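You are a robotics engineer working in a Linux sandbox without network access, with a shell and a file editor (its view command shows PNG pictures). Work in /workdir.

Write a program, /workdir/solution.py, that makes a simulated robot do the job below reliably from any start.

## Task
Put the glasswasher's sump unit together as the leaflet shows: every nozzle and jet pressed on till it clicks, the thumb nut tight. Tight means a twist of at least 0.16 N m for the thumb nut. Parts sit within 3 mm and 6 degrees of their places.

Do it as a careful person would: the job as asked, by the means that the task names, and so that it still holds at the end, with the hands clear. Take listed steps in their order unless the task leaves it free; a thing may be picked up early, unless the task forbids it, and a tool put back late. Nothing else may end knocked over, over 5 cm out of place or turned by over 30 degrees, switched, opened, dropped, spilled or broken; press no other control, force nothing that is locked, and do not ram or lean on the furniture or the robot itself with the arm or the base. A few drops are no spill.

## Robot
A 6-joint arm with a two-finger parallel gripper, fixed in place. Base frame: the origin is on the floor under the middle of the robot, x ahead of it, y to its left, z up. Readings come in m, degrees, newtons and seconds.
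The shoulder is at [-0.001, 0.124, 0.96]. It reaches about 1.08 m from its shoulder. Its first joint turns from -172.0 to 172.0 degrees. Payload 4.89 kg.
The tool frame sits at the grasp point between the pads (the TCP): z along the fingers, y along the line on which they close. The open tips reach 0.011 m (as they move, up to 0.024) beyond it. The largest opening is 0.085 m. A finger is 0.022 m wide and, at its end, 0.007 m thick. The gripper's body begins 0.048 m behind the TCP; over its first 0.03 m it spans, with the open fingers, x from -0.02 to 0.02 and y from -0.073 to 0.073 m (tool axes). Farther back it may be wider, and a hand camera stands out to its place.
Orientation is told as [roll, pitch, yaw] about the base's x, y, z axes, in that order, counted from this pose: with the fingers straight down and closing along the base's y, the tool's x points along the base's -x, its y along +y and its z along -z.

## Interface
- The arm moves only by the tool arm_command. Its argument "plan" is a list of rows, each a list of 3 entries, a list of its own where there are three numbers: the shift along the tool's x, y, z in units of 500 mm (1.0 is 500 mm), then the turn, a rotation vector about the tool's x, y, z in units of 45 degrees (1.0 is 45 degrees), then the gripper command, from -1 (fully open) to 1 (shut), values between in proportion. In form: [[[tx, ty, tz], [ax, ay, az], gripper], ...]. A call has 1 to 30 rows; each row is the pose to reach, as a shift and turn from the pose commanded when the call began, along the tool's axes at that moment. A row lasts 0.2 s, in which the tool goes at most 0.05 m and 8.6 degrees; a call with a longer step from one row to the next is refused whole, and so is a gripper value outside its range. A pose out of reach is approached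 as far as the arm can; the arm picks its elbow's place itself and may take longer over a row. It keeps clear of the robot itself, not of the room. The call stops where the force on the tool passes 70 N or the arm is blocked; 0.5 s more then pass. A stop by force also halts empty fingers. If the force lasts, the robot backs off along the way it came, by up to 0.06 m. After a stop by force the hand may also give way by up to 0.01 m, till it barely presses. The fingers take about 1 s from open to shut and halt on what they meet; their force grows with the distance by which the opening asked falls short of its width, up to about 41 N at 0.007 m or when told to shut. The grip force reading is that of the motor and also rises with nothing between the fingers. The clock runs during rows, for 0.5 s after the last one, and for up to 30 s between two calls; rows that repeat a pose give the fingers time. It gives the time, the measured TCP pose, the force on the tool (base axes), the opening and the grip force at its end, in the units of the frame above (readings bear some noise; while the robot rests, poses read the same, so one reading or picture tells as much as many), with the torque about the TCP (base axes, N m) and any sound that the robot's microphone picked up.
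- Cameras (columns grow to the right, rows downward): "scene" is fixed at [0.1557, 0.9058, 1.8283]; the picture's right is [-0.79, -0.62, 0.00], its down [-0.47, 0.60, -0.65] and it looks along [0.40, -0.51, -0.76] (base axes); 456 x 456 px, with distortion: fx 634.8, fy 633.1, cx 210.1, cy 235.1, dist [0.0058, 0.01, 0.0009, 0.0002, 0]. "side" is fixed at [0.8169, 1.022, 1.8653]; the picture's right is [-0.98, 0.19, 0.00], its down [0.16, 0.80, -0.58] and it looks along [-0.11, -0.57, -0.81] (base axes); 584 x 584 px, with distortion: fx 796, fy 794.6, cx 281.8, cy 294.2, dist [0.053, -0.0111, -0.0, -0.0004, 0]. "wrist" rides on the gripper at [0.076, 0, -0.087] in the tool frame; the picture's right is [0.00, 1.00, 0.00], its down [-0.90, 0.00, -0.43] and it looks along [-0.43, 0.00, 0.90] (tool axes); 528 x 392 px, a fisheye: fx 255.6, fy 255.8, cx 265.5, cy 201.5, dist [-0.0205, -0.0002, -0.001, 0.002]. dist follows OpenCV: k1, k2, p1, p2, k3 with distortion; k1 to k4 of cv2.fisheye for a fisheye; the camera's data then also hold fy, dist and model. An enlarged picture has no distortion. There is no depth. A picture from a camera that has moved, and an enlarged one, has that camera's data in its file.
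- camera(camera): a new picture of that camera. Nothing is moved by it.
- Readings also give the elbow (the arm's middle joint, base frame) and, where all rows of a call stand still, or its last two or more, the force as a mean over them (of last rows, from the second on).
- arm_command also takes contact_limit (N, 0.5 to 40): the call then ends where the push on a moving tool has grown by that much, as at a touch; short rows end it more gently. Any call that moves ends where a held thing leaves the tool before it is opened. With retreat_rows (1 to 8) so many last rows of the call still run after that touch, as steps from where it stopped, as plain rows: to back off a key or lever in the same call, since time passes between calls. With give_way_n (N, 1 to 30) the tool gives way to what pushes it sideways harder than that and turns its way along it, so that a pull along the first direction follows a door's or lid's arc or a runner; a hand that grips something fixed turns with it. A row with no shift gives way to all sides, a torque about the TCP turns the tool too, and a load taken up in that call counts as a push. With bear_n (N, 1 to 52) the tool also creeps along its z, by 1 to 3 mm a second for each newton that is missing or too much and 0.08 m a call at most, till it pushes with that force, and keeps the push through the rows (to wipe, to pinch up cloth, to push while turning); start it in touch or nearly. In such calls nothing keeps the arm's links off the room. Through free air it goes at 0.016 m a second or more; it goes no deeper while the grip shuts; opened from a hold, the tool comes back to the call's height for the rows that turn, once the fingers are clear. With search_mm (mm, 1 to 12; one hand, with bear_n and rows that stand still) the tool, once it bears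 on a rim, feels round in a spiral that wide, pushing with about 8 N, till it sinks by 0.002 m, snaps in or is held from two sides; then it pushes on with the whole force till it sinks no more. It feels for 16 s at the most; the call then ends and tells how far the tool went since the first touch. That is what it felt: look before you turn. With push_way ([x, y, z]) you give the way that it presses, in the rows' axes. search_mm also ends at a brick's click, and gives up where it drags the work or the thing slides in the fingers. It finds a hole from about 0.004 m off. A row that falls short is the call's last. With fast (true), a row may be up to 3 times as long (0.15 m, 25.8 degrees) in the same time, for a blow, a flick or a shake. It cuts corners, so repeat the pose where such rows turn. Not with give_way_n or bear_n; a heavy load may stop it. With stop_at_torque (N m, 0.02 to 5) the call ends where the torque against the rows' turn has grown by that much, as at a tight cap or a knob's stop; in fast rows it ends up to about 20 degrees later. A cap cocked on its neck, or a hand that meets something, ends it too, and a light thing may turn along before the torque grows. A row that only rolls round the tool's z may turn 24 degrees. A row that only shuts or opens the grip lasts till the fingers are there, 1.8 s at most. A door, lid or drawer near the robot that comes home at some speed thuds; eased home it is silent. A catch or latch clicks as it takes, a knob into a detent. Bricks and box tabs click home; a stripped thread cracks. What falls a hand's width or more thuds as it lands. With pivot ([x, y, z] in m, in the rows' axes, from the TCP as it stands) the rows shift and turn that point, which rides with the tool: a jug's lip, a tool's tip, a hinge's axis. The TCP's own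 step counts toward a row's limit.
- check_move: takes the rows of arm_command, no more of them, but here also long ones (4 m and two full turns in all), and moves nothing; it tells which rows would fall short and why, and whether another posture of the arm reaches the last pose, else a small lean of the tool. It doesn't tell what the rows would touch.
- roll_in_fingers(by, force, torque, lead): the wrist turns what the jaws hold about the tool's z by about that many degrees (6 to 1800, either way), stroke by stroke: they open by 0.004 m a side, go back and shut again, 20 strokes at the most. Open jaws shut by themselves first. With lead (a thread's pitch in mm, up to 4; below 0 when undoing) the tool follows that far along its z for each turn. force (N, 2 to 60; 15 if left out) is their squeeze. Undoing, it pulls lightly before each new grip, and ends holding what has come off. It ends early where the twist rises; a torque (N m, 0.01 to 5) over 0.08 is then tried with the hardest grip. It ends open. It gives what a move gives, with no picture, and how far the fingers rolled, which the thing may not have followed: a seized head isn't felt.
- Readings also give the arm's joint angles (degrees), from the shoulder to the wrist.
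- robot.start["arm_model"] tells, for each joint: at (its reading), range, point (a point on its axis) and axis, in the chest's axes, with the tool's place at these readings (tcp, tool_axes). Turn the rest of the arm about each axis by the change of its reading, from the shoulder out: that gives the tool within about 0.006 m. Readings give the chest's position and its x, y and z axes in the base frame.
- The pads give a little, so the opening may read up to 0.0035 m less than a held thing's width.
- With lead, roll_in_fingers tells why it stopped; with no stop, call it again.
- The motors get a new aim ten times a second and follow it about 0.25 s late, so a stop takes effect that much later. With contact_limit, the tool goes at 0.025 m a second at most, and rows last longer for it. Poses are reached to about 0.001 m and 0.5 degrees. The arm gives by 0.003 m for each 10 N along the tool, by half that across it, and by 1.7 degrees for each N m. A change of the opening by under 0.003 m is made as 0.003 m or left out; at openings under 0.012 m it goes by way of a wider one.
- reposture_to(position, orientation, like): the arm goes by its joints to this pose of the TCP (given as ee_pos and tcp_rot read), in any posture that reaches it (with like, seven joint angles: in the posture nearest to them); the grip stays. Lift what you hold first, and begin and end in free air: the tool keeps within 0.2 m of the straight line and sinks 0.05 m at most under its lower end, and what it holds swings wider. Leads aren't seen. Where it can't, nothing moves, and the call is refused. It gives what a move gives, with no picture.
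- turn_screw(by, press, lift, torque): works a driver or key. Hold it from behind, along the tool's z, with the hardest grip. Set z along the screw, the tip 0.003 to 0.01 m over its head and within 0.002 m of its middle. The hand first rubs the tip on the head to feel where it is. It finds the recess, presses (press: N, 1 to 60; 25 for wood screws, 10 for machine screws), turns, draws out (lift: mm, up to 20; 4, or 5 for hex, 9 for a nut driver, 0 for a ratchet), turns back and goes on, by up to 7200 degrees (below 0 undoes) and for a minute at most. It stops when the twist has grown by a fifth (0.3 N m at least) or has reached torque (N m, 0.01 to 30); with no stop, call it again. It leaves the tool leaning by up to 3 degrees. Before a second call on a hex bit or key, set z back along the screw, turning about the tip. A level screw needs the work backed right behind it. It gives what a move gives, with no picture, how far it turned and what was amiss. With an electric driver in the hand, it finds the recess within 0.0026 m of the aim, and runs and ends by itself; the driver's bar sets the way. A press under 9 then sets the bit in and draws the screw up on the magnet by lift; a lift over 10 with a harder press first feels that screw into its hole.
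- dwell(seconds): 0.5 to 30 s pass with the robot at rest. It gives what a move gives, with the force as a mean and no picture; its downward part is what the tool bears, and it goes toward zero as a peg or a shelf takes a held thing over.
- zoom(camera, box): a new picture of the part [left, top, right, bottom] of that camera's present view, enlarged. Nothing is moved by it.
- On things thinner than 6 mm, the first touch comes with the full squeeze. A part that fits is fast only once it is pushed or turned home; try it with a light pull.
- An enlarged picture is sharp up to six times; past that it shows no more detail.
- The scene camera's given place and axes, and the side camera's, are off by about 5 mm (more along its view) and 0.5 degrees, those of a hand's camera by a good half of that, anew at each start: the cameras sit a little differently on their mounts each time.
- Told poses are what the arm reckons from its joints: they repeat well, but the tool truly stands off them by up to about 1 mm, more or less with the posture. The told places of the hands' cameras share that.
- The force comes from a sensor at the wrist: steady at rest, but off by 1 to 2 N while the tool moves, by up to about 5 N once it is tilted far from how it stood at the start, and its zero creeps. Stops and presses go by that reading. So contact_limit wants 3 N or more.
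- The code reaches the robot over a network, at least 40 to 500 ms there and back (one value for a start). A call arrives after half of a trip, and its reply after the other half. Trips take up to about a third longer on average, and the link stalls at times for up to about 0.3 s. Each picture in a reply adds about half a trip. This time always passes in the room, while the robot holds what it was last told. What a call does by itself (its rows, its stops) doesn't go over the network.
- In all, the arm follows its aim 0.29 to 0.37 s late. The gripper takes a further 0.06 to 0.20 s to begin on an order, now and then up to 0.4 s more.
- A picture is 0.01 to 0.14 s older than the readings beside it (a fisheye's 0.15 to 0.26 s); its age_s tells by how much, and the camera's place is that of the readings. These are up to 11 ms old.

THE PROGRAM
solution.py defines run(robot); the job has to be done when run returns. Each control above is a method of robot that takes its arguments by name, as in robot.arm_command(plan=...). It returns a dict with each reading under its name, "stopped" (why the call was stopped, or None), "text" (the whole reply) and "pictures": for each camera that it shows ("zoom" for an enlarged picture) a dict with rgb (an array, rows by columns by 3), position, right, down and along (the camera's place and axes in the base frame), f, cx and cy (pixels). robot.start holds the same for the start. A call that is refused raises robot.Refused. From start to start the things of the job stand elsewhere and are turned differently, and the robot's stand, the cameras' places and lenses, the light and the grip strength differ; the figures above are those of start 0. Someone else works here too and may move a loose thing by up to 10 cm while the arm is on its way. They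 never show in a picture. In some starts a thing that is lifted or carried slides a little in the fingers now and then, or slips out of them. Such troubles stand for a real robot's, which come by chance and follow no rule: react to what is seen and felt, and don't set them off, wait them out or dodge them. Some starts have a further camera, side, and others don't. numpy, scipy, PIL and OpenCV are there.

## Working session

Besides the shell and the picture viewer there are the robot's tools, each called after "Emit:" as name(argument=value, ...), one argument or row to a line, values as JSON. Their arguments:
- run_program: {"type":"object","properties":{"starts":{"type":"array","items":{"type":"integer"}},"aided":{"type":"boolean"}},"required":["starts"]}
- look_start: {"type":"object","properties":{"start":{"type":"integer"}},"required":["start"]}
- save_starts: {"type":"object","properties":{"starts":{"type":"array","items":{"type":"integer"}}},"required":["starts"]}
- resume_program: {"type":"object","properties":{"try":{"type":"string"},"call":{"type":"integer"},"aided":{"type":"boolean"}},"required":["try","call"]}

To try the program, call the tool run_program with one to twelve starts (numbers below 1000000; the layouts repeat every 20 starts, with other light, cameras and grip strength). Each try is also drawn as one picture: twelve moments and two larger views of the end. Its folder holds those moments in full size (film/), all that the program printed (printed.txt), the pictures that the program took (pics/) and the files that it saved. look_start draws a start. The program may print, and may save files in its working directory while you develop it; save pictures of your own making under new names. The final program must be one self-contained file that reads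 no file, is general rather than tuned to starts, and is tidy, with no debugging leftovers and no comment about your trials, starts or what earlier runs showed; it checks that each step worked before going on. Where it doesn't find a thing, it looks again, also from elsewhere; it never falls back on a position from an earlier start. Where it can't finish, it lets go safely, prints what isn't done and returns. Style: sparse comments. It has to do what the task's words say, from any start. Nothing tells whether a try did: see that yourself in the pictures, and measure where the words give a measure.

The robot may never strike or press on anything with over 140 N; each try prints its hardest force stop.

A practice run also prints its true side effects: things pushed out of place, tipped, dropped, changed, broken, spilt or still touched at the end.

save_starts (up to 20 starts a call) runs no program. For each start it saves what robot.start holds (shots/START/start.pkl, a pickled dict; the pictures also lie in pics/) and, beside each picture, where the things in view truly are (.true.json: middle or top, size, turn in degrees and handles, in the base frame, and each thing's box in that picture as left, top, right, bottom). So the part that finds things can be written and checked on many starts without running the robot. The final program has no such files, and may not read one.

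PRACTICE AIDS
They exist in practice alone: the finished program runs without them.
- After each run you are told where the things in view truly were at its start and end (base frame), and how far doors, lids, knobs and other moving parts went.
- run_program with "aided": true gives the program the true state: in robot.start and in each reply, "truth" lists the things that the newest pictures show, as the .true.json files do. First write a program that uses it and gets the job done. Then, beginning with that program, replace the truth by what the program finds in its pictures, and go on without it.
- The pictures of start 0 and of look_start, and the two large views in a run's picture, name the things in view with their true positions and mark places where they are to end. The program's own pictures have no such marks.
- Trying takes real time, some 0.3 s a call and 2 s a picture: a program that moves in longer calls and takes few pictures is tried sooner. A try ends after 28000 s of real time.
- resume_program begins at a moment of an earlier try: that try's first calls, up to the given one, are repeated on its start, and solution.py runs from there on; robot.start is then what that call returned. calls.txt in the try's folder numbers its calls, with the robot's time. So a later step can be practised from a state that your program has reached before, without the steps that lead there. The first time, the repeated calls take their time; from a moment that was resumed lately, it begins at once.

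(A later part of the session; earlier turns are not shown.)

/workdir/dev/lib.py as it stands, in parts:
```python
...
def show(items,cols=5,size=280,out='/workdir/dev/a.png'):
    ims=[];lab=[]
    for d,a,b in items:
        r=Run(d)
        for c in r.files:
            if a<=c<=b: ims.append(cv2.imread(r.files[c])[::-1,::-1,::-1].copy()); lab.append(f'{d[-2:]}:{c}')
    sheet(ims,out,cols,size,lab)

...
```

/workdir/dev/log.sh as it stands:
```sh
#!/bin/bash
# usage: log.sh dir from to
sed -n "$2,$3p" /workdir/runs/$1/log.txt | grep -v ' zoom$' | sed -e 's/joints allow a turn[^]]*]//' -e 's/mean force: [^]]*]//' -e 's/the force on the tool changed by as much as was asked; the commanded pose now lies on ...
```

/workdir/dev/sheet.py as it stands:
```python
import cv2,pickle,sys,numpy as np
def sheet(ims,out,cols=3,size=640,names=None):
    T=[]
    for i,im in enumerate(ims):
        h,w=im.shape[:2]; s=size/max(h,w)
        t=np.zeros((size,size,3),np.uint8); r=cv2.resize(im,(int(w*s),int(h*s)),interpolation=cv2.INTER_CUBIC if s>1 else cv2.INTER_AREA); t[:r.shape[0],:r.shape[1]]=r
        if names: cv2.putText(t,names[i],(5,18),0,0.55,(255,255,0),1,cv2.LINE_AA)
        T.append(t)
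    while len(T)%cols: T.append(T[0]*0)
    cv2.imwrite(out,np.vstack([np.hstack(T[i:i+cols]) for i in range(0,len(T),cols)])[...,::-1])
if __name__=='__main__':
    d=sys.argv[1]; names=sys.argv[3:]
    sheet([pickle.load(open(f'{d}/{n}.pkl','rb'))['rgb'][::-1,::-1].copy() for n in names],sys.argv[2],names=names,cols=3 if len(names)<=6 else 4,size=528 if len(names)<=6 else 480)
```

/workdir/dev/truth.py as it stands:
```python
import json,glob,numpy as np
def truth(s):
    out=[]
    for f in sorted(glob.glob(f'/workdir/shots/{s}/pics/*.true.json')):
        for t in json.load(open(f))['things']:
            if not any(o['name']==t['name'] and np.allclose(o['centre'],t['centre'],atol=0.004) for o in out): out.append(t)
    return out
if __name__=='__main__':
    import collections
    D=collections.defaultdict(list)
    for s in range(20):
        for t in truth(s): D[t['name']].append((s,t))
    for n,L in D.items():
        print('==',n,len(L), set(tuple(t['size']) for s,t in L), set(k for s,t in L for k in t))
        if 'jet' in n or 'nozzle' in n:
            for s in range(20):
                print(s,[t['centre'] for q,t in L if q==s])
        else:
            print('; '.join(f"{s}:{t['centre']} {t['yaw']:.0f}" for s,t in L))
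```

```bash
cd /workdir && sed -n 235,560p src/g_job.py
```

```text
            view = self.arm.look(room.plate.point([0, 0, 0.08]), 0.16 + search / 2)
            plate = self.sight_plate(view, search)
            if plate:
                break
        else:
            raise Retry("the sump plate wasn't found again")
        note("plate", plate, room.plate)
        if max(apart(plate.point(post), room.plate.point(post)) for post, _ in POSTS) > 0.0025:
            for part in self.fitted.values():
                part.pose = plate @ room.plate.inverse() @ part.pose
            room.plate = plate
        for part in self.fitted.values():
            if part.kind.pegs:
                self.find_swing(view, part)
        return view

    def find_swing(self, view, rotor):
        """Measures how an arm is turned on the spindle."""
        shape = [seat.kind.shape[0].moved(seat.offset) if seat in self.fitted else seat.guide[0]
                 for seat in LEAFLET if seat.carrier is rotor.kind]
        seen = Pose(rotor.pose.at, rotor.pose.axes, 0.35)
        for yaw in sorted(np.arange(-180, 180, 2), key=abs):
            seen = best([seen, fit(view, shape, rotor.pose.swung(rotor.pose.at, yaw), 0.002, spin=3)])
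            if seen.quality > 0.6 and abs(yaw) > 4:
                break
        note("swing", seen, rotor.pose)
        self.swing(rotor.kind, wrap(heading(seen.axes[:, 0]) - heading(rotor.pose.axes[:, 0])))

    def swing(self, kind, yaw):
        """Notes that an arm has turned on the spindle, with all that is on it."""
        for seat, part in self.fitted.items():
            if kind in (seat.kind, seat.carrier):
                part.pose = part.pose.swung(self.room.plate.at, yaw)

    def swing_to(self, seat, at):
        """Notes that an arm has turned so that the peg of this seat is there."""
        hub = self.room.plate.at
        self.swing(seat.carrier, wrap(heading(at - hub) - heading(self.target(seat).at - hub)))

    # Taking

    def grips(self, part, lean, inset, over_rim):
        """The hand's poses on a part in one stance, each with the part's width between the fingers."""
        kind, slant = part.kind, tilt(part.pose.axes)
        flat = abs(slant - 90) > 55
        width = kind.width if part.stands() else kind.height if kind.pegs and not flat else 2 * kind.radius
        ways = [(yaw, width) for yaw in range(0, 360, 10)]
        tips = part.pose.point(UP * kind.hold_at)
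        if not part.stands():
            tips = part.middle() - UP * (0.002 if kind.pegs else 0.012)
        floor = self.room.floor(part.middle())
        if abs(inset) > 0.03:
            along, inset = part.pose.axes[:, 0] * inset, 0
            ways = [(heading(along), kind.bar.width if flat else kind.bar.height)] if kind.pegs else []
            tips += along
        elif kind.pegs:
            ways = [(heading(part.pose.axes[:, 0]) + yaw, width) for yaw in (0, 180)]
        elif 12 < slant < 168:
            ways = [(heading(part.pose.axes[:, 2]) + yaw, width) for yaw in (0, 180)]
            ways += [(yaw + 90, kind.height) for yaw, _ in ways if abs(slant - 90) < 12]
        corner = (0.011 - abs(inset)) * np.sin(np.radians(abs(lean)))
        tips[2] = max(tips[2] + corner, floor + 0.0012 + max(corner, 0.008 * over_rim))
        tips[2] = min(tips[2], part.middle()[2] + (kind.height / 2 - 0.0015 if flat else -0.001))
        if tips[2] < floor + 0.001 + corner:
            return []
        return [(Pose(tips, hand_axes(yaw, lean)).shifted([-inset, 0, -tip_reach(width)]), width) for yaw, width in ways]

    def has_missed(self, pose, near):
        """Whether the fingers have failed before in about that pose."""
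        return any(apart(pose.at, miss.at) < near and angle(pose.axes[:, 2], miss.axes[:, 2]) < 20
                   and abs(wrap(angle(pose.axes[:, 1], miss.axes[:, 1]), 180)) < 25 for miss in self.misses)

    def grasp(self, part):
        """The room, pose, opening and width of the grip that has the most room, and helps to right a fallen part."""
        arm, options = self.arm, [(-np.inf, -np.inf, None, 0, 0)]
        blocks = [block for block in self.blocks(part) if block.height > 0.06 or block.distance(part.top()) < 0.4]
        wanted = 0.003 * (1 + sum(apart(miss.at, part.middle()) < 0.03 + part.kind.radius for miss in self.misses))
        gaps = (0.007, 0.003) if part.stands() else (0.012, 0.007, 0.003)
        for lean, inset, over_rim in STANCES:
            for pose, width in self.grips(part, lean, inset, over_rim):
                if self.has_missed(pose, 0.002):
                    continue
                way_in = [pose.raised(z) for z in (0.002 * over_rim, 0.02, 0.04, 0.06)]
                shut = self.clearance(way_in[:1], width, blocks)
                for gap in gaps if shut > 0 else ():
                    free = min(shut, self.clearance(way_in, width + 2 * gap, blocks))
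                    merit = min(free, wanted + 0.001) + 0.03 * min(free, 0.04) + 0.2 * (gap - min(abs(inset), 0.01))
                    merit -= 6e-5 * abs(lean) + 0.0005 * over_rim + 6e-6 * abs(arm.twist(pose))
                    if not part.stands() and not part.kind.pegs:
                        merit -= 2e-4 * min(tilt(hand_axes(0, last) @ pose.axes.T @ part.pose.axes) for last in LEANS)
                    options.append((merit, free, pose, width + 2 * gap, width))
            _, free, pose, opening, width = max(options, key=lambda option: option[0])
            if free > wanted and part.stands():
                break
        note("grasp", *((round(tilt(-pose.axes)), ((pose.inverse() @ part.pose).at * 1000).round().tolist(), free) if pose else ()))
        return free, pose, opening, width

    def examine(self, part):
        """The loose part as a close look shows it."""
        kind = part.kind
        view = self.arm.look(part.middle(), min(kind.span(), 0.09) + 0.04)
        if kind.pegs and not part.stands():
            shape = kind.fallen(tilt(part.pose.axes))
            seen = fit(view, shape, part.pose, 0.008, rise=0.0005, spin=2)
            seen.quality = agreement(view, shape, seen)
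        else:
            seen = fit(view, kind.shape, part.pose, 0.008, rise=0.0005, spin=2)
        if seen.quality < 0.55 or tilt(seen.axes) > 6:
            other = recognise(view, self.room, kind, part.middle())
            note("other", other, seen)
            seen = other if other.quality > max(seen.quality + 0.08, 0.45) else seen
        note("seen", seen, part.pose)
        if seen.quality < 0.38:
            raise Retry(f"the {kind.name} isn't where it was")
        return Part(kind, seen)

    def pick(self, part, pose, opening, width):
        kind, arm = part.kind, self.arm
        self.last_seen, arm.opening = part.middle(), opening
        above = 2 * part.middle()[2] - part.bottom()[2] - pose.point(hand_points(width))[:, 2].min()
        over = pose.raised(above + 0.03)
        way_in = [ahead(over, [x, 0, 0]) for x in (0.05, 0.025, 0)]
        if kind not in (NOZZLE, JET) or not part.stands() or self.clearance(way_in, opening, self.blocks()) < 0.006:
            way_in = [over]
        self.travel(way_in[0])
        self.loose.remove(part)
        seen = self.examine(part)
        shift = seen.middle() - part.middle()
        skew = wrap(angle(seen.pose.axes[:, 2], part.pose.axes[:, 2]), 180 if kind in EITHER_WAY_UP else 360)
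        if np.hypot(*shift[:2]) > 0.004 or abs(shift[2]) > 0.003 or abs(skew) > 10:
            self.loose = [seen] + unmatched(self.loose, [seen])
            raise Retry(f"the {kind.name} doesn't lie as it seemed")
        pose = Pose(pose.at + shift * [1, 1, 0], pose.axes)
        if way_in[1:]:
            self.go(over, rest=0)
        arm.settle(pose.raised(above + 0.006))
        short = arm.lower(pose, step=0.004)
        if short > 0.002 and not (part.stands() and above - short > 0.006):
            self.loose.append(seen)
            self.misses.append(pose)
            raise Retry("the fingers met something")
        arm.jaws(0)
        if not -0.002 < arm.width() - width < (0.006 if kind.pegs else 0.002):
            arm.jaws(opening)
            self.misses.append(pose)
            raise Retry(f"the fingers didn't get the {kind.name}")
        arm.held = Part(kind, arm.pose().inverse() @ seen.pose)
        arm.held.pose.at[1] -= arm.held.middle()[1]
        self.taken_at, self.fumbles, self.tried = arm.aim, 0, []
        self.go(arm.aim.raised(0.04), step=0.015, rest=0)

    def strokes(self, part, blocks, height):
        """The hand's ways on which a corner of the shut fingers pushes a part along the plate and into the open."""
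        middle, span, lengths = part.middle(), part.kind.span(), np.arange(0, 0.27, 0.01)
        for yaw in heading(self.room.plate.axes[:, 0]) + np.add.outer([0, 90, 180, 270], [0, -1, 1]).ravel():
            way, across, _ = level(yaw).T
            room = np.min([block.distance(middle + np.outer(lengths, way)) for block in blocks], 0)
            out = np.argmax(room > span + 0.015)
            if out and room[:out].min() > min(room[0], part.kind.radius) - 0.001:
                path = middle + np.outer(np.linspace(-0.008, lengths[out], 6) - span - 0.008, way)
                for about, lean, aside in product((-90, 90), (-54, -36, 36), np.arange(-3, 4, 1.5) * MM):
                    hand = Pose(across * aside, hand_axes(yaw + about, lean))
                    hand = hand.shifted([-0.011 * np.sign(lean), 0, -tip_reach(0)])
                    yield [Pose(hand.at + [x, y, height], hand.axes) for x, y, _ in path]

    def rake(self, part):
        """Pushes a part out of a cramped spot, if there is a way to."""
        arm, blocks, top = self.arm, self.blocks(part), 2 * part.middle()[2] - part.bottom()[2]
        for depth in (0.009, 0.007, 0.005, 0.003):
            choices = [way for way in self.strokes(part, blocks, top - depth) if not self.has_missed(way[0], 0.001)]
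            stroke, room = self.roomiest(choices, 0, blocks=blocks) if choices else (None, 0)
            note("rake", room, depth)
            if room > 0.0012:
                arm.opening = 0
                self.travel(stroke[0].raised(0.04))
                arm.settle(stroke[0].raised(0.015))
                self.misses.append(stroke[0])
                short = arm.lower(stroke[0].raised(-0.001))
                arm.move(stroke[0].raised(short), stroke[-1].raised(short), step=0.005, contact_limit=10)
                self.loose.remove(part)
                self.last_seen = part.middle() + arm.aim.at - stroke[0].at
                raise Retry(f"the {part.kind.name} had to be pushed out of a cramped spot")

    def take(self, kind):
        note("----", kind.name)
        self.muster(kind)
        parts = [part for part in self.loose if part.kind is kind]
        if not parts:
            raise (Retry if self.fumbles % 4 < 3 else Failed)(f"no {kind.name} is to be seen")
        for part in sorted(parts, key=lambda part: apart(part.pose.at, self.room.plate.at)):
            free, *grip = self.grasp(part)
            if free < 0.001 and self.make_way(part):
                free, *grip = self.grasp(part)
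            if free < 0.001 * (self.fumbles - 2) and free < 0.004 and not kind.pegs:
                self.rake(part)
            if free > -np.inf:
                return self.pick(part, *grip)
        self.loose, self.misses = [part for part in self.loose if part.kind is not kind], []
        raise Retry(f"there is no room to take the {kind.name}")

    def check_held(self):
        """Measures how the part sits in the fingers."""
        arm, kind = self.arm, self.arm.held.kind
        hand = arm.pose()
        guess = Part(kind, hand @ arm.held.pose)
        view = arm.look(guess.middle(), 0.09 if kind.pegs else kind.radius + 0.014)
        if kind.pegs:
            seen = fit_bar(view, kind.shape, guess.pose, 0.012)
        else:
            guesses = [guess.pose.turned(guess.top(), turn(hand.axes[:, 1] * np.radians(pitch)), UP * z * MM)
                       for pitch in (0, -6, 6, -13, 13) for z in range(-9, 10, 3)]
            seen = best_fit(view, kind.shape, guesses, 0.012, rise=0.003, sway=5)
        note("held", hand.inverse() @ seen, arm.held.pose)
        if kind in (NOZZLE, JET):
            still = fit(view, kind.shape, guess.pose, 0.002, sway=2)
            note("still", hand.inverse() @ still, arm.held.pose)
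            if apart(still.at, guess.pose.at) < 0.0013 and still.quality > max(seen.quality - 0.15, 0.35):
                return
        if seen.quality > 0.35:
            arm.held.pose = hand.inverse() @ seen

    def held_well(self, seat):
        """Whether the part sits in the fingers so that it can be fitted; pressing and screwing ask for more."""
        pose, kind = self.arm.held.pose, seat.kind
        slid = pose.at[2] - tip_reach(kind.width) - kind.hold_at
        if self.fumbles > (4 if kind.pegs else 1) or seat.proud and abs(self.arm.width() - kind.width) > 0.002:
            return False
        if not seat.proud:
            return tilt(-pose.axes) < 35 and (slid > -0.004 or bool(kind.pegs))
        return tilt(-pose.axes) < 6 and abs(pose.at[0]) < 0.0045 and abs(slid) < 0.0025

    def let_go(self, top):
        """Opens the fingers gently, draws them back and lifts them over the given height."""
        arm, width = self.arm, self.arm.width()
        arm.held, self.last_seen = None, arm.aim.at
        for gap in (0.004, 0.012):
            arm.jaws(width + gap)
        back = arm.aim.shifted([0, 0, -0.03 if abs(arm.aim.axes[2, 1]) > 0.5 else 0])
        self.go(back, back.at_height(top + 0.04), step=0.02, rest=0)

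    def touch_down(self, home):
        """Lowers the held part till it touches; tells how far above that pose the hand then is."""
        self.travel(home.raised(0.035))
        return self.arm.lower(home.raised(-0.008), 3, 0.0015) - 0.008

    def resting_place(self):
        """The hand's pose with the held part on a free spot of a tray, as upright as the hand can lean for it."""
        arm, held = self.arm, self.arm.held
        spots = np.vstack([grid(tray.pose.point(UP * TRAY_FLOOR), tray.pose.axes, *tray.half, 0.02).reshape(-1, 3)
                           for tray in self.room.trays])
        free = np.min([block.distance(spots) / (4 if block in self.room.fences else 1) for block in self.blocks()]
                      + [np.linalg.norm(spots - at, axis=1) for at in self.cluttered], 0)
        far = np.linalg.norm(spots - self.place.point([0 if held.kind.pegs else -0.1, 0, 0]), axis=1)
        spots = spots[np.argsort(0.05 * far - np.minimum(free, 0.06))[:120 if held.kind.pegs else 8]]
        most = np.radians(82 if tilt(-held.pose.axes) > 135 else 48) * bool(held.kind.pegs)
        hands = [Pose(np.zeros(3), turn([roll, 0, 0]) @ hand_axes(0, lean)) for roll in {0, -most, most} for lean in LEANS]

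        def unrest(hand):
            axes = hand.axes @ held.pose.axes
            return tilt(axes) + 0.2 * tilt(-hand.axes) + 100 * abs(axes[2, 0]) * bool(held.kind.pegs)

        hull = hand_points(arm.width() + 0.012)
        for hand in sorted(hands, key=unrest):
            under = Part(held.kind, hand @ held.pose).bottom()
            under[2] = min(under[2], (hand.point(hull)[:, 2] - 1.1 * leeway(hull)).min())
            for near in np.split(spots, len(spots) // 8):
                homes = [Pose(at, level(yaw)) @ Pose(-under, hand.axes) for at in near for yaw in range(0, 360, 15)]
                choices = [[pose, pose.raised(0.06)] for pose in homes if not self.has_missed(pose, 0.06)]
                if not choices:
                    continue
                (home, _), room = self.roomiest(choices, arm.width() + 0.012, self.load())
                if room > 0.004:
                    note("set down", round(tilt(-hand.axes)), round(tilt(hand.axes @ held.pose.axes)), room)
                    return home
        raise Failed(f"there is no room to set the {held.kind.name} down")

    def set_down(self):
        home = self.resting_place()
        self.misses.append(home)
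        if self.touch_down(home) > 0.009:
            self.cluttered.append(home.at_height(self.room.table).at)
            self.overlook(self.cluttered[-1], self.cluttered[-1])
            raise Retry("something is in the way on the tray")
        self.misses.remove(home)
        self.let_go(home.at[2] + 0.02)

    # Fitting

    def carrier(self, seat):
        return next((part.pose for part in self.fitted.values() if part.kind is seat.carrier), self.room.plate)

    def target(self, seat):
        return self.carrier(seat) @ Pose(seat.offset, level(seat.yaw))

    def askew(self, kind):
        """By how many degrees an arm is turned out of the line that the leaflet shows."""
        seat = next(seat for seat in self.fitted if seat.kind is kind)
        return wrap(heading(self.fitted[seat].pose.axes[:, 0]) - heading(self.target(seat).axes[:, 0]), 180)

    def arc(self, hand, yaw):
        """The way of a hand that turns round the spindle."""
        return [hand.swung(self.room.plate.at, share) for share in np.linspace(0, yaw, 2 + int(abs(yaw)))]

    def lead(self, kind, yaw):
        """Turns an arm whose bar, nozzle or jet is between the fingers; the upper arm rides along on the lower."""
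        arc = self.arc(self.arm.aim, yaw)
        if self.clearance(arc, self.arm.width(), [self.room.slab()] + self.room.fences) > 0:
            self.go(*arc)
            for rotor in {kind, RINSE_ARM}:
                self.swing(rotor, yaw)

    def turn_arm(self, kind, yaw):
        """Takes an arm's bar at an outer peg and turns it."""
        arm, width = self.arm, kind.bar.width
        arm.opening = width + 0.02
        grips = [self.target(seat) @ Pose(UP * (tip_reach(width) - 0.008), hand_axes(way))
                 for seat in LEAFLET if seat.carrier is kind and abs(seat.offset[0]) > 0.1 for way in (0, 180)]
        others = [block for seat, part in self.fitted.items() if kind not in (seat.kind, seat.carrier)
                  for block in part.blocks()] + self.room.fences
        (grip, *_), _ = self.roomiest([self.arc(grip, yaw) for grip in grips], arm.opening, blocks=others)
        self.travel(grip.raised(0.04))
        if arm.lower(grip, 3, 0.004) < 0.002:
            arm.jaws(0)
        caught = abs(arm.width() - width) < 0.004
        if caught:
            self.lead(kind, yaw)
```

```bash
cd /workdir && cat dev/build.sh dev/x_debug.py dev/sum.py dev/n.sh dev/c.sh; ls -d */ ; dev/c.sh 059_start102 255 300 | cut -c1-220
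```

```text
#!/bin/bash
cd /workdir; cat src/*.py "$@" > solution.py; python3 -m py_compile solution.py


import pickle, re, time
_LOG = open("log.txt", "w")
def note(*a):
    out = []
    if len(a) == 3 and isinstance(a[1], Pose):
        r = Rotation.from_matrix(a[1].axes @ a[2].axes.T).as_rotvec(degrees=True)
        out = [a[0], f"q={a[1].quality:.2f} at={np.round(a[1].at*1000,1).tolist()} d={np.round((a[1].at-a[2].at)*1000,1).tolist()} r={np.round(r,1).tolist()}"]
    else:
        out = [f"{x*1000:.1f}" if isinstance(x, (float, np.floating)) else str(x) for x in a]
    print("#", *out, file=_LOG, flush=True)

class _Spy:
    def __init__(self, robot):
        self._r, self.start, self.Refused, self.n = robot, robot.start, robot.Refused, 0
    def __getattr__(self, name):
        def call(**k):
            r = getattr(self._r, name)(**k); self.n += 1
            arg = {a: (len(b) if a == "plan" else b) for a, b in k.items() if a not in ("camera", "box")}
            if "ee_pos" in r and name not in ("zoom", "camera"):
                extra = [l for l in r["text"].splitlines() if not re.match(r"(time_s|ee_pos|tcp_rot|contact_force|moment|gripper_width|grip_force|joint angles|elbow|chest)", l)]
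                print(self.n, name.replace("arm_command", "mv"), *[f"{a}={b}" for a, b in arg.items()], f"t={r['time_s']:.0f}", np.round(np.array(r["ee_pos"]) * 1000, 1).tolist(), np.round(r["tcp_rot"], 1).tolist(), "F", np.round(r["contact_force"], 1).tolist(), "M", np.round(r["moment"], 2).tolist(), f"w={r['gripper_width']*1000:.1f}", "|", " ".join(extra), file=_LOG, flush=True)
            else:
                print(self.n, name, file=_LOG, flush=True)
            return r
        return call

_run = run
_Job = Job
_jobs = []
class Job(_Job):
    def __init__(self, robot):
        super().__init__(robot); _jobs.append(self)
def run(robot):
    t = time.process_time()
    try:
        _run(_Spy(robot))
    finally:
        note("mount", _jobs[0].arm.mount.tolist(), "cpu", int(time.process_time() - t))
import sys,re,glob
for d in sorted(sum((glob.glob(f'/workdir/runs/{a}*') for a in sys.argv[1:]),[])):
    L=open(d+'/log.txt').read().splitlines(); out=[]; c=0; cur=''; empty=False; lo={}; e=[]
    for l in L:
        if l[0]!='#':
            c=l.split()[0]
            if 'thud' in l or 'pop' in l or 'crack' in l: out.append(f"{c}:{re.search(r'heard: \S+',l)[0]}")
            continue
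        t=l.split()[1]; q=re.search(r'q=(\S+)',l); q=q and float(q[1])
        if t=='----': cur=l.split()[-1]
        elif t in('EMPTY','END'): empty=t=='EMPTY'
        elif empty:
            if q and q>0.3: e.append(f"{l.split()[3]}{q}")
        elif t in('RETRY','askew','depth','nut'): out.append(f"{c}:{l[2:].replace('RETRY the ','!')}")
        elif t=='set' and float(l.split()[4])>3: out.append(f"{c}:set({cur}{l[10:]})")
        elif t=='clicked' and l.split()[2]=='0': out.append(f'{c}:noclick')
        elif t=='left' and 11.5<float(l.split()[2])<40: out.append(f'{c}:left{l.split()[2]}')
        elif t in('seen','held','seat','inspect','final'):
            v=[eval(x) for x in re.findall(r'\[[^]]*\]',l)]
            if t=='inspect' and (q<0.34 or q>0.5): continue
            if q<0.48 or t=='held' and (max(map(abs,v[1]))>1.6 or max(map(abs,v[2]))>3) or t in('inspect','final') and max(map(abs,v[1]))>(2 if t=='final' or cur not in('jet','nozzle') else 4): out.append(f"{c}:{t}({cur} {q} {v[1]}"+(f" {v[2]})" if t=='held' else ')'))
    import collections; n=collections.Counter(); o2=[]
    for o in out:
        k=re.sub(r'[-\d. \[\],]+','',o); n[k]+=1
        if n[k]<=(4 if 'set(' in k else 2): o2.append(o)
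    out=o2+[f'({k} x{v})' for k,v in n.items() if v>(4 if 'set(' in k else 2)]
    print('==',d.split('/')[-1],'; '.join(out).replace(', ',' '),'| EMPTY:'*bool(e),*e)
#!/bin/bash
# usage: n.sh dir from to [pattern]
awk -v a=$2 -v b=$3 -v p="^# (${4:-rake|scan|grasp|seen|other|RETRY|----|set down})" '/^[0-9]/{c=$1} $0~p{if(c>=a&&c<=b)print c, $0}' /workdir/runs/$1/log.txt | sed 's/, / /g;s/ # / /' | cut -c1-130
#!/bin/bash
# usage: c.sh dir fromcall tocall [width]
a=$(grep -n "^$2 " /workdir/runs/$1/log.txt | cut -d: -f1); b=$(grep -n "^$3 " /workdir/runs/$1/log.txt | cut -d: -f1)
/workdir/dev/log.sh $1 $a $((b+2)) ${4:-200}
__pycache__/
dev/
pics/
runs/
shots/
src/
start0/
255 mv 1 t=513 [505.6 -212.9 750.3] [-0.1 -2.2 -90.2] F [0.4 -0.3 0.1] M [0.04 0.02 0.01] w=23.2 |  
256 mv 1 t=514 [505.6 -212.9 750.3] [-0.1 -2.2 -90.2] F [0.5 0.1 0.0] M [-0.01 0.03 0.02] w=31.2 |  
257 mv 3 t=516 [505.4 -212.9 809.2] [0.0 -2.2 -90.2] F [0.9 0.4 -0.7] M [-0.07 0.09 -0.01] w=31.2 | 
# ---- wash nozzle
258 mv 18 t=521 [581.7 -211.7 991.5] [-0.1 0.0 0.2] F [0.6 0.3 0.6] M [-0.06 0.04 -0.01] w=85.3 | 
# scan wash nozzle 1.85 q=0.99 at=[505.0 -213.2 725.4] d=[-0.2 0.2 -7.8] r=[0.5 0.2 0.0]
# grasp 0 [0.0 0.0 26.0] 35.1
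261 mv 12 t=528 [547.7 -237.8 795.7] [0.1 0.0 -30.1] F [1.3 0.6 0.5] M [-0.09 0.15 0.0] w=34.5 | 
# seen q=0.82 at=[505.3 -213.0 725.4] d=[0.3 0.2 0.1] r=[-0.0 0.0 0.0]
263 mv 2 t=530 [504.8 -213.1 795.6] [0.1 -0.1 -30.1] F [0.9 0.6 0.6] M [-0.11 0.12 0.0] w=34.5 | 
264 mv 4 t=532 [504.3 -212.9 771.9] [0.1 0.0 -30.1] F [1.1 1.0 0.3] M [-0.17 0.14 0.02] w=34.5 | 
265 mv 3 t=533 [505.0 -212.5 771.5] [0.1 0.0 -30.1] F [1.3 0.5 0.2] M [-0.07 0.16 0.0] w=34.5 | 
# settle 1 0.6
266 mv 7 lim=4 t=536 [505.0 -212.3 751.7] [-0.4 0.2 -30.1] F [0.6 0.3 0.6] M [-0.07 0.03 0.0] w=34.5 | 
267 mv 1 t=538 [505.0 -212.3 751.8] [-0.4 0.2 -30.1] F [0.6 0.1 0.6] M [-0.03 0.04 0.0] w=19.5 |  
268 mv 3 t=540 [505.6 -213.0 791.9] [-0.4 0.2 -30.1] F [0.8 1.4 -0.5] M [-0.21 0.1 0.0] w=19.5 | 
# room 17.7
269 mv 12 t=543 [569.2 -130.1 894.1] [-1.0 -0.4 -89.3] F [0.4 -0.3 -0.4] M [0.03 0.02 -0.01] w=19.5 | 
# seat q=0.87 at=[574.0 34.9 800.2] d=[7.2 1.3 0.0] r=[-0.0 0.0 -0.0]
271 mv 6 t=546 [576.4 -78.6 869.9] [-1.0 -0.4 -89.3] F [1.1 0.0 0.5] M [-0.01 0.14 0.0] w=19.5 | 
# held q=0.66 at=[-0.5 0.0 26.2] d=[0.2 -0.1 -0.1] r=[-0.3 -0.2 0.0]
# still q=0.66 at=[-0.6 0.0 26.4] d=[0.1 -0.1 0.0] r=[-0.2 -0.2 0.0]
273 mv 3 t=549 [575.8 -80.8 857.0] [-1.1 4.0 -89.3] F [1.1 0.2 -0.3] M [-0.04 0.13 0.02] w=19.5 | 
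274 mv 3 t=550 [576.2 -81.2 857.3] [-1.1 4.0 -89.3] F [0.4 0.6 -0.1] M [-0.1 0.03 0.0] w=19.5 | 
275 mv 3 t=552 [576.1 -81.2 857.0] [-1.1 4.0 -89.3] F [1.3 0.1 -0.4] M [-0.03 0.16 0.02] w=19.5 | 
276 mv 3 t=554 [576.3 -81.1 857.7] [-1.0 4.5 -89.4] F [0.3 0.9 0.0] M [-0.14 0.04 -0.01] w=19.5 | 
277 mv 3 t=556 [575.9 -81.5 857.3] [-1.0 4.5 -89.4] F [0.4 0.5 0.0] M [-0.1 0.04 0.0] w=19.5 | 
# settle 4 0.2
278 mv 12 lim=4 t=559 [575.2 -81.5 843.0] [-1.0 4.5 -89.4] F [0.5 0.5 -0.4] M [-0.09 0.07 0.02] w=19.5 | 
# left -1.5
279 mv 2 t=561 [575.0 -81.6 836.4] [-1.0 4.5 -89.4] F [1.0 0.7 0.3] M [-0.09 0.12 0.03] w=19.5 | 
280 mv 2 t=562 [575.8 -81.8 833.7] [-0.5 4.4 -89.3] F [0.8 0.4 10.5] M [0.05 -0.04 0.05] w=19.5 | 
281 mv 1 t=564 [576.2 -81.7 833.1] [-0.3 4.6 -89.3] F [0.5 2.5 16.2] M [0.14 -0.1 0.07] w=19.5 | 
282 mv 1 t=565 [575.7 -81.9 832.4] [0.0 4.7 -89.2] F [0.4 2.6 22.6] M [0.22 -0.31 0.06] w=19.5 | 
283 mv 1 t=566 [575.6 -82.0 831.9] [0.2 4.8 -89.2] F [0.4 2.8 28.5] M [0.4 -0.34 0.09] w=19.5 | 
284 mv 1 t=568 [575.3 -82.0 830.6] [0.4 4.9 -89.1] F [0.0 3.9 32.9] M [0.39 -0.28 0.1] w=19.5 | 
285 mv 1 t=569 [575.4 -82.0 830.1] [0.7 5.0 -89.0] F [-1.1 4.4 39.6] M [0.53 -0.39 0.1] w=19.5 | 
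286 mv 1 t=570 [576.3 -82.0 829.9] [0.9 5.1 -89.0] F [-1.4 5.2 44.9] M [0.61 -0.46 0.11] w=19.5 | 
287 mv 1 t=572 [576.4 -82.0 829.5] [1.3 5.3 -88.9] F [-1.1 5.0 51.7] M [0.67 -0.61 0.11] w=19.5 | 
288 mv 1 t=573 [576.3 -82.1 828.8] [1.5 5.5 -88.8] F [-1.5 6.2 56.8] M [0.81 -0.74 0.12] w=19.5 | 
289 mv 4 t=575 [576.5 -82.0 833.3] [-0.5 4.6 -89.3] F [0.1 3.0 11.5] M [0.19 -0.12 0.05] w=19.5 | 
# clicked 0 -1.3
290 mv 6 t=577 [574.8 -79.5 842.1] [-0.6 -0.3 -89.3] F [1.0 0.3 -0.5] M [-0.05 0.13 -0.01] w=19.5 | 
# held q=0.61 at=[-0.8 0.1 26.1] d=[-0.1 -0.0 -0.3] r=[-0.4 -2.1 -0.0]
# still q=0.58 at=[-1.1 -0.1 26.4] d=[-0.3 -0.2 -0.0] r=[0.2 -2.2 0.0]
# depth 9.2
292 mv 1 t=580 [574.9 -79.5 842.2] [-0.6 -0.3 -89.3] F [0.8 0.2 -0.3] M [-0.03 0.11 0.0] w=23.2 |  
293 mv 1 t=581 [574.9 -79.5 842.2] [-0.6 -0.3 -89.3] F [1.0 0.3 -0.4] M [-0.05 0.14 0.0] w=31.2 |  
294 mv 2 t=582 [574.9 -79.6 882.6] [-0.5 -0.3 -89.3] F [1.0 0.0 -0.2] M [-0.01 0.13 -0.01] w=31.2 | 
295 mv 7 t=585 [550.9 -16.4 939.7] [0.2 -0.3 -69.4] F [0.9 -0.1 -0.2] M [0.0 0.1 -0.01] w=85.3 | 
# inspect wash nozzle q=0.17 at=[583.1 -80.6 820.2] d=[7.7 0.4 2.0] r=[0.2 0.3 -0.0]
297 mv 7 t=588 [515.2 -47.1 939.9] [0.1 -0.2 -29.5] F [1.2 1.1 0.1] M [-0.17 0.16 -0.01] w=85.3 | 
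# inspect wash nozzle q=0.18 at=[578.3 -87.3 820.2] d=[2.9 -6.3 2.0] r=[-5.1 8.0 -0.0]
299 mv 17 t=594 [575.1 -149.3 939.5] [0.0 -0.2 90.8] F [0.9 0.6 0.1] M [-0.1 0.1 0.01] w=85.3 | 
# inspect wash nozzle q=0.30 at=[579.6 -73.2 824.2] d=[4.2 7.8 6.0] r=[5.5 -8.9 -0.0]
# ---- wash nozzle
```

```bash
cd /workdir && dev/n.sh 059_start102 150 400 'seat|RETRY|----|depth|left|clicked|plate|swing|post|inspect|set down|scan' ; cat dev/lib.py | head -60
```

```text
157 seat q=0.88 at=[567.1 34.1 800.2] d=[0.4 0.5 0.0] r=[-0.0 0.0 -0.0]
168 left 4.0
173 clicked 1 0.4
180 inspect wash nozzle q=0.65 at=[566.4 -26.4 818.2] d=[-0.4 0.0 -0.0] r=[-0.3 0.1 0.0]
180 ---- wash nozzle
189 seat q=0.89 at=[567.2 33.1 800.2] d=[0.4 -0.5 0.0] r=[0.0 0.0 0.0]
195 left 6.4
200 clicked 1 0.1
207 inspect wash nozzle q=0.76 at=[565.8 92.6 818.2] d=[-0.9 -1.1 -0.0] r=[-0.6 -0.2 0.0]
207 ---- wash nozzle
215 set down 0 0 36.3
221 ---- wash nozzle
224 scan wash nozzle 1.85 q=0.99 at=[506.0 -212.0 725.4] d=[-0.1 -0.2 -7.8] r=[-0.1 -0.0 0.0]
233 seat q=0.85 at=[567.9 33.7 800.2] d=[1.2 0.0 0.0] r=[-0.0 0.0 0.0]
238 left 0.5
247 clicked 0 6.3
249 depth -2.7
250 RETRY the wash nozzle missed its peg
251 set down 2 1 25.2
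257 ---- wash nozzle
260 scan wash nozzle 1.85 q=0.99 at=[505.0 -213.2 725.4] d=[-0.2 0.2 -7.8] r=[0.5 0.2 0.0]
270 seat q=0.87 at=[574.0 34.9 800.2] d=[7.2 1.3 0.0] r=[-0.0 0.0 -0.0]
278 left -1.5
289 clicked 0 -1.3
291 depth 9.2
296 inspect wash nozzle q=0.17 at=[583.1 -80.6 820.2] d=[7.7 0.4 2.0] r=[0.2 0.3 -0.0]
298 inspect wash nozzle q=0.18 at=[578.3 -87.3 820.2] d=[2.9 -6.3 2.0] r=[-5.1 8.0 -0.0]
300 inspect wash nozzle q=0.30 at=[579.6 -73.2 824.2] d=[4.2 7.8 6.0] r=[5.5 -8.9 -0.0]
300 ---- wash nozzle
303 scan wash nozzle 1.34 q=0.47 at=[584.8 -5.8 751.0] d=[-5.4 -0.2 1.8] r=[31.9 86.5 -31.6]
308 RETRY the wash arm isn't turned as it was
311 post q=0.53 at=[516.7 117.6 753.2] d=[0.1 -1.0 0.0] r=[0.0 -0.0 -0.0]
311 post q=0.54 at=[518.3 -52.6 741.2] d=[1.4 -1.1 -0.0] r=[-0.0 -0.0 0.0]
311 post q=0.80 at=[566.7 33.1 719.2] d=[-0.0 -0.6 -0.0] r=[-0.0 -0.0 0.0]
311 plate q=0.00 at=[566.8 33.2 719.2] d=[0.0 -0.5 0.0] r=[0.0 -0.0 0.9]
311 swing q=0.79 at=[566.1 33.2 800.2] d=[-0.6 -0.4 -0.0] r=[0.0 -0.0 18.4]
311 ---- wash nozzle
322 post q=0.79 at=[516.8 117.5 753.2] d=[0.2 -1.0 0.0] r=[0.0 0.0 -0.0]
322 post q=0.63 at=[516.0 -52.5 741.2] d=[-0.8 -1.1 -0.0] r=[0.0 -0.0 0.0]
322 post q=0.65 at=[568.2 32.9 719.2] d=[1.4 -0.8 -0.0] r=[0.0 0.0 -0.0]
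322 plate q=0.00 at=[568.0 33.1 719.2] d=[1.3 -0.6 0.0] r=[0.0 -0.0 0.7]
322 swing q=0.80 at=[566.9 33.1 800.2] d=[-1.1 -0.0 -0.0] r=[-0.0 0.0 -1.0]
324 RETRY the wash nozzle isn't where it was
325 ---- wash nozzle
328 scan wash nozzle 1.81 q=0.93 at=[574.2 -80.5 741.5] d=[-0.2 0.4 -7.7] r=[0.1 -0.4 0.0]
336 set down 0 1 44.0
342 ---- wash nozzle
345 scan wash nozzle 1.80 q=0.94 at=[504.2 -272.2 725.4] d=[0.2 0.6 -7.8] r=[0.7 0.5 0.0]
355 seat q=0.88 at=[567.4 33.4 800.2] d=[-0.7 0.4 0.0] r=[-0.0 0.0 0.0]
364 left 1.2
370 clicked 0 3.8
372 depth -0.6
373 RETRY the wash nozzle missed its peg
374 set down 2 1 36.0
380 ---- wash nozzle
383 scan wash nozzle 1.84 q=0.98 at=[505.9 -212.9 725.4] d=[0.2 0.0 -7.8] r=[-0.3 0.5 0.0]
392 seat q=0.91 at=[570.2 30.2 800.2] d=[2.2 -2.8 0.0] r=[-0.0 0.0 -0.0]
399 left 0.9
import sys,pickle,glob,json,os; sys.path.insert(0,'/workdir/dev')
exec(''.join(open(f).read() for f in sorted(glob.glob('/workdir/src/*.py'))))
from truth import truth
from sheet import sheet
np.set_printoptions(suppress=True,linewidth=200,precision=4)
def pic(f):
    f=f.rsplit('.',1)[0]; d=json.load(open(f+'.json')); d={k:(np.array(v) if isinstance(v,list) else v) for k,v in d.items()}
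    d['rgb']=cv2.imread(f+'.png')[...,::-1].copy(); return d
def draw(view,items,scale=1):
    im=cv2.resize(view.rgb,None,fx=scale,fy=scale,interpolation=cv2.INTER_CUBIC)
    for shape,pose in items:
        for p in outline(view,shape,pose)[1]: cv2.circle(im,tuple(np.round((p*scale+(scale-1)/2)*16).astype(int)),14,(255,0,255),-1,cv2.LINE_AA,4)
    return im
SURVEYS=(0,21,22,23,25,27,28,33,34,35,37,39)
def survey(s):
    d=pickle.load(open(f'/workdir/runs/007_start{s}/survey.pkl','rb'))
    return [View(t,d['mount']) for t in d['tiles']],Pose(*d['place']),Pose(*d['plate'])
NOTES=[]
def note(*a): NOTES.append(a)
class R: pass
def offline_job(s):
    tiles,place,plate=survey(s); r=R(); r.start=pickle.load(open(f'/workdir/shots/{s%20}/start.pkl','rb')); job=Job(r); job.place=place
    job.room=Room(tiles,place,plate,find_trays(tiles,place)); f=f'/tmp/loose{s}.pkl'
    if not os.path.exists(f):
        L=strongest([p for i,v in enumerate(tiles) for p in spot(v,job.room,place.point([(-0.07,0.17)[i%2],(i//2-1)*0.35,0.0]),0.28)],lambda p:p.pose.at)
        pickle.dump([(KINDS.index(p.kind),p.pose.at,p.pose.axes) for p in L],open(f,'wb'))
    job.loose=[Part(KINDS[k],Pose(a,x)) for k,a,x in pickle.load(open(f,'rb'))]
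    return job
import re
class Run:
    def __init__(s,d):
        s.d=d; s.L=open(f'/workdir/runs/{d}/log.txt').read().splitlines()
        calls=[int(l.split()[0]) for l in s.L if re.match(r'\d+ (zoom|camera)$',l)]
        s.files=dict(zip(calls,[f for f in sorted(glob.glob(f'/workdir/runs/{d}/pics/*.png'),key=lambda f:int(f.split('/')[-1].split('_')[0])) if not f.split('/')[-1].startswith('000')]))
        m=[l for l in s.L if l.startswith('# mount')]
        s.mount=np.array(eval(re.search(r'\[.*\]',m[0])[0])) if m else np.zeros(6)
    def view(s,c): return View(pic(s.files[c]),s.mount)
    def hand(s,c):
        best=None
        for l in s.L:
            if l[0]!='#' and int(l.split()[0])<=c and ' F [' in l: best=l
        v=re.findall(r'\[[^]]*\]',best[best.index(' t='):])
        return Pose(np.array(eval(v[0]))/1000,Rotation.from_euler('xyz',eval(v[1]),degrees=True).as_matrix()@hand_axes(0))
    def notes(s,tag,step=None):
        cur=None;c=0
        for l in s.L:
            if l.startswith('# ----'): cur=l[7:]
            elif l[0]!='#': c=int(l.split()[0])
            elif l.startswith('# '+tag) and step in (None,cur):
                v=[np.array(eval(x)) for x in re.findall(r'\[[^]]*\]',l)]
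                yield c,cur,v,l

def show(items,cols=5,size=280,out='/workdir/dev/a.png'):
    ims=[];lab=[]
    for d,a,b in items:
        r=Run(d)
        for c in r.files:
            if a<=c<=b: ims.append(cv2.imread(r.files[c])[::-1,::-1,::-1].copy()); lab.append(f'{d[-2:]}:{c}')
    sheet(ims,out,cols,size,lab)
```

```bash
cd /workdir && dev/c.sh 059_start102 208 250 | cut -c1-150; dev/n.sh 059_start102 392 450 'seat|RETRY|----|depth|left|clicked|plate|swing|post|inspect|set down|scan|held'
```

```text
208 mv 15 t=424 [494.6 -182.9 795.6] [0.0 0.3 -0.1] F [0.2 0.6 0.1] M [-0.09 -0.01 0.03] w=25.5 | 
# seen q=0.77 at=[439.7 -183.1 725.3] d=[0.4 0.4 0.1] r=[0.0 0.0 -0.0]
210 mv 2 t=426 [444.7 -183.4 796.0] [0.0 0.1 -0.1] F [0.5 0.4 -0.7] M [-0.05 0.03 0.0] w=25.5 | 
211 mv 4 t=428 [444.9 -183.2 772.1] [0.1 0.3 -0.1] F [0.6 0.6 -0.1] M [-0.13 0.05 0.01] w=25.5 | 
212 mv 3 t=429 [445.8 -182.5 771.1] [0.0 0.3 -0.1] F [-0.2 0.4 -0.6] M [-0.07 -0.05 0.01] w=25.5 | 
# settle 1 0.6
213 mv 7 lim=4 t=432 [445.8 -183.0 752.0] [-0.3 0.0 -0.1] F [0.3 1.2 -0.1] M [-0.19 0.01 0.01] w=25.5 | 
214 mv 1 t=434 [445.8 -183.1 752.1] [-0.3 0.0 -0.1] F [0.4 1.3 0.0] M [-0.2 0.02 0.01] w=19.5 |  
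215 mv 3 t=435 [445.4 -183.4 791.5] [-0.3 0.0 -0.1] F [1.5 0.9 -0.3] M [-0.14 0.19 0.0] w=19.5 | 
# set down 0 0 36.3
216 mv 6 t=438 [512.5 -211.6 777.4] [-0.3 0.0 -0.1] F [0.7 0.2 -0.4] M [-0.05 0.08 0.0] w=19.5 | 
217 mv 2 t=439 [512.1 -211.3 765.0] [-0.3 0.0 -0.1] F [0.5 -0.2 0.4] M [0.01 0.07 0.01] w=19.5 | 
218 mv 15 lim=3 t=443 [512.2 -211.3 751.8] [-0.3 0.0 -0.1] F [0.4 0.6 0.4] M [-0.09 0.03 0.0] w=19.5 |  stopped in row 12: TOUCH
219 mv 1 t=444 [512.2 -211.3 751.8] [-0.3 0.0 -0.1] F [0.5 0.5 -0.2] M [-0.08 0.04 0.0] w=23.5 |  
220 mv 1 t=446 [512.2 -211.3 751.8] [-0.3 0.0 -0.1] F [0.7 0.6 -0.3] M [-0.1 0.08 0.0] w=31.5 |  
221 mv 4 t=448 [512.1 -211.5 812.2] [-0.3 -0.1 -0.1] F [1.1 0.5 0.6] M [-0.09 0.12 0.0] w=31.5 | 
# ---- wash nozzle
222 mv 8 t=450 [588.0 -210.1 992.1] [-0.3 -0.1 0.4] F [1.1 0.4 -0.3] M [-0.06 0.12 -0.01] w=85.3 | 
# scan wash nozzle 1.85 q=0.99 at=[506.0 -212.0 725.4] d=[-0.1 -0.2 -7.8] r=[-0.1 -0.0 0.0]
# grasp 0 [-0.0 -0.0 26.0] 33.1
225 mv 14 t=457 [544.4 -243.8 795.6] [0.0 -0.1 -39.9] F [1.1 0.4 0.4] M [-0.07 0.13 0.01] w=34.5 | 
# seen q=0.82 at=[506.3 -211.8 725.5] d=[0.2 0.3 0.0] r=[-0.0 0.0 -0.0]
227 mv 2 t=459 [506.1 -211.9 796.0] [0.0 -0.3 -39.9] F [0.5 -0.1 -0.2] M [0.01 0.05 -0.01] w=34.5 | 
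228 mv 4 t=461 [505.7 -211.6 771.8] [0.0 -0.1 -39.9] F [0.8 0.5 -0.1] M [-0.08 0.07 0.01] w=34.5 | 
# settle 0 0.6
229 mv 8 lim=4 t=464 [506.4 -211.9 751.4] [0.0 -0.1 -39.9] F [1.0 0.8 -0.1] M [-0.14 0.12 0.02] w=34.5 | 
230 mv 1 t=466 [506.3 -211.9 751.6] [0.0 -0.1 -39.9] F [0.7 0.6 0.1] M [-0.11 0.11 0.02] w=19.5 |  
231 mv 3 t=468 [506.3 -211.8 791.9] [0.0 -0.1 -39.9] F [1.0 0.3 0.2] M [-0.05 0.08 0.0] w=19.5 | 
# room 17.7
232 mv 12 t=471 [567.1 -131.5 894.1] [0.0 0.0 -89.7] F [1.0 0.2 -0.8] M [-0.05 0.11 0.0] w=19.5 | 
# seat q=0.85 at=[567.9 33.7 800.2] d=[1.2 0.0 0.0] r=[-0.0 0.0 0.0]
234 mv 6 t=474 [568.5 -81.2 870.0] [0.0 0.0 -89.7] F [0.4 0.7 0.2] M [-0.12 0.03 0.0] w=19.5 | 
# held q=0.69 at=[0.2 -0.2 26.2] d=[0.0 -0.2 0.0] r=[-0.3 0.1 0.0]
# still q=0.69 at=[0.2 -0.2 26.1] d=[0.0 -0.2 -0.0] r=[-0.3 0.1 0.0]
236 mv 3 t=477 [568.6 -83.3 856.9] [0.2 4.5 -89.7] F [0.6 0.2 -0.5] M [-0.03 0.05 0.03] w=19.5 | 
237 mv 3 t=478 [568.1 -83.7 856.7] [0.1 4.5 -89.7] F [0.9 0.8 -0.1] M [-0.12 0.09 0.02] w=19.5 | 
# settle 1 0.2
238 mv 12 lim=4 t=482 [567.9 -83.3 844.7] [-0.1 4.2 -90.2] F [0.4 1.0 3.7] M [-0.11 0.09 0.01] w=19.5 | 
# left 0.5
239 mv 2 t=484 [568.6 -83.5 843.2] [0.3 4.4 -90.1] F [-0.2 3.3 17.2] M [0.12 -0.04 0.04] w=19.5 | 
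240 mv 1 t=485 [568.3 -83.4 842.3] [0.5 4.3 -90.1] F [0.4 4.4 22.1] M [0.09 -0.03 0.04] w=19.5 | 
241 mv 1 t=486 [568.4 -83.6 841.8] [0.5 4.5 -90.0] F [-1.0 7.8 27.4] M [-0.01 -0.04 0.05] w=19.5 | 
242 mv 1 t=488 [568.3 -84.1 838.9] [0.6 4.5 -90.0] F [-0.5 5.3 28.5] M [0.05 -0.13 0.06] w=19.5 | 
243 mv 1 t=489 [567.8 -84.0 838.3] [0.8 4.5 -90.0] F [-0.3 8.0 33.3] M [0.05 -0.15 0.06] w=19.5 | 
244 mv 1 t=490 [567.9 -84.4 837.5] [1.0 4.6 -89.9] F [-1.3 9.2 39.9] M [0.09 -0.23 0.08] w=19.5 | 
245 mv 1 t=492 [568.0 -84.4 837.1] [1.3 4.6 -89.9] F [-1.3 8.0 45.6] M [0.16 -0.29 0.09] w=19.5 | 
246 mv 1 t=493 [568.5 -84.2 836.7] [1.5 4.6 -89.8] F [-1.9 8.8 52.3] M [0.16 -0.38 0.1] w=19.5 | 
247 mv 3 t=494 [568.7 -84.1 841.1] [0.2 4.3 -90.1] F [0.7 0.0 10.0] M [-0.1 0.04 0.0] w=19.5 | 
# clicked 0 6.3
248 mv 6 t=497 [568.4 -81.1 850.5] [-0.2 0.0 -90.2] F [0.3 0.6 -0.4] M [-0.11 0.04 0.0] w=19.5 | 
# held q=0.58 at=[2.5 -0.2 22.0] d=[2.3 -0.1 -4.1] r=[0.1 3.1 0.0]
# still q=0.53 at=[-1.6 0.2 26.1] d=[-1.7 0.2 -0.0] r=[-0.1 0.2 -0.0]
# depth -2.7
250 mv 11 t=501 [568.6 -81.2 870.7] [-0.2 0.0 -90.2] F [0.8 0.0 0.4] M [-0.03 0.07 0.0] w=19.5 | 
# RETRY the wash nozzle missed its peg
251 mv 4 t=503 [568.2 -80.7 900.7] [-0.2 0.0 -90.2] F [0.8 0.2 0.2] M [-0.05 0.09 0.01] w=19.5 | 
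392 seat q=0.91 at=[570.2 30.2 800.2] d=[2.2 -2.8 0.0] r=[-0.0 0.0 -0.0]
394 held q=0.70 at=[-0.2 0.1 27.1] d=[0.1 0.1 0.4] r=[-0.8 -0.1 0.0]
399 left 0.9
405 clicked 1 0.1
413 inspect wash nozzle q=0.82 at=[569.5 -82.5 818.2] d=[-0.1 -0.5 -0.0] r=[0.6 0.4 0.0]
413 ---- wash nozzle
422 set down 10 0 29.0
428 ---- wash nozzle
431 scan wash nozzle 1.82 q=0.96 at=[505.5 -212.6 725.4] d=[0.3 0.4 -7.8] r=[0.1 1.1 0.0]
441 seat q=0.93 at=[565.6 33.1 800.2] d=[-2.4 0.0 0.0] r=[0.0 -0.0 -0.0]
443 held q=0.67 at=[0.5 0.4 26.4] d=[0.2 0.5 0.1] r=[-0.7 -0.7 -0.0]
448 left 1.3
```

```bash
cd /workdir/dev && python3 -c "
from lib import *
show([('059_start102',233,249),('059_start102',270,291),('059_start102',355,372),('059_start102',392,396)],cols=4,size=330)"
```

```text
(no output)
```

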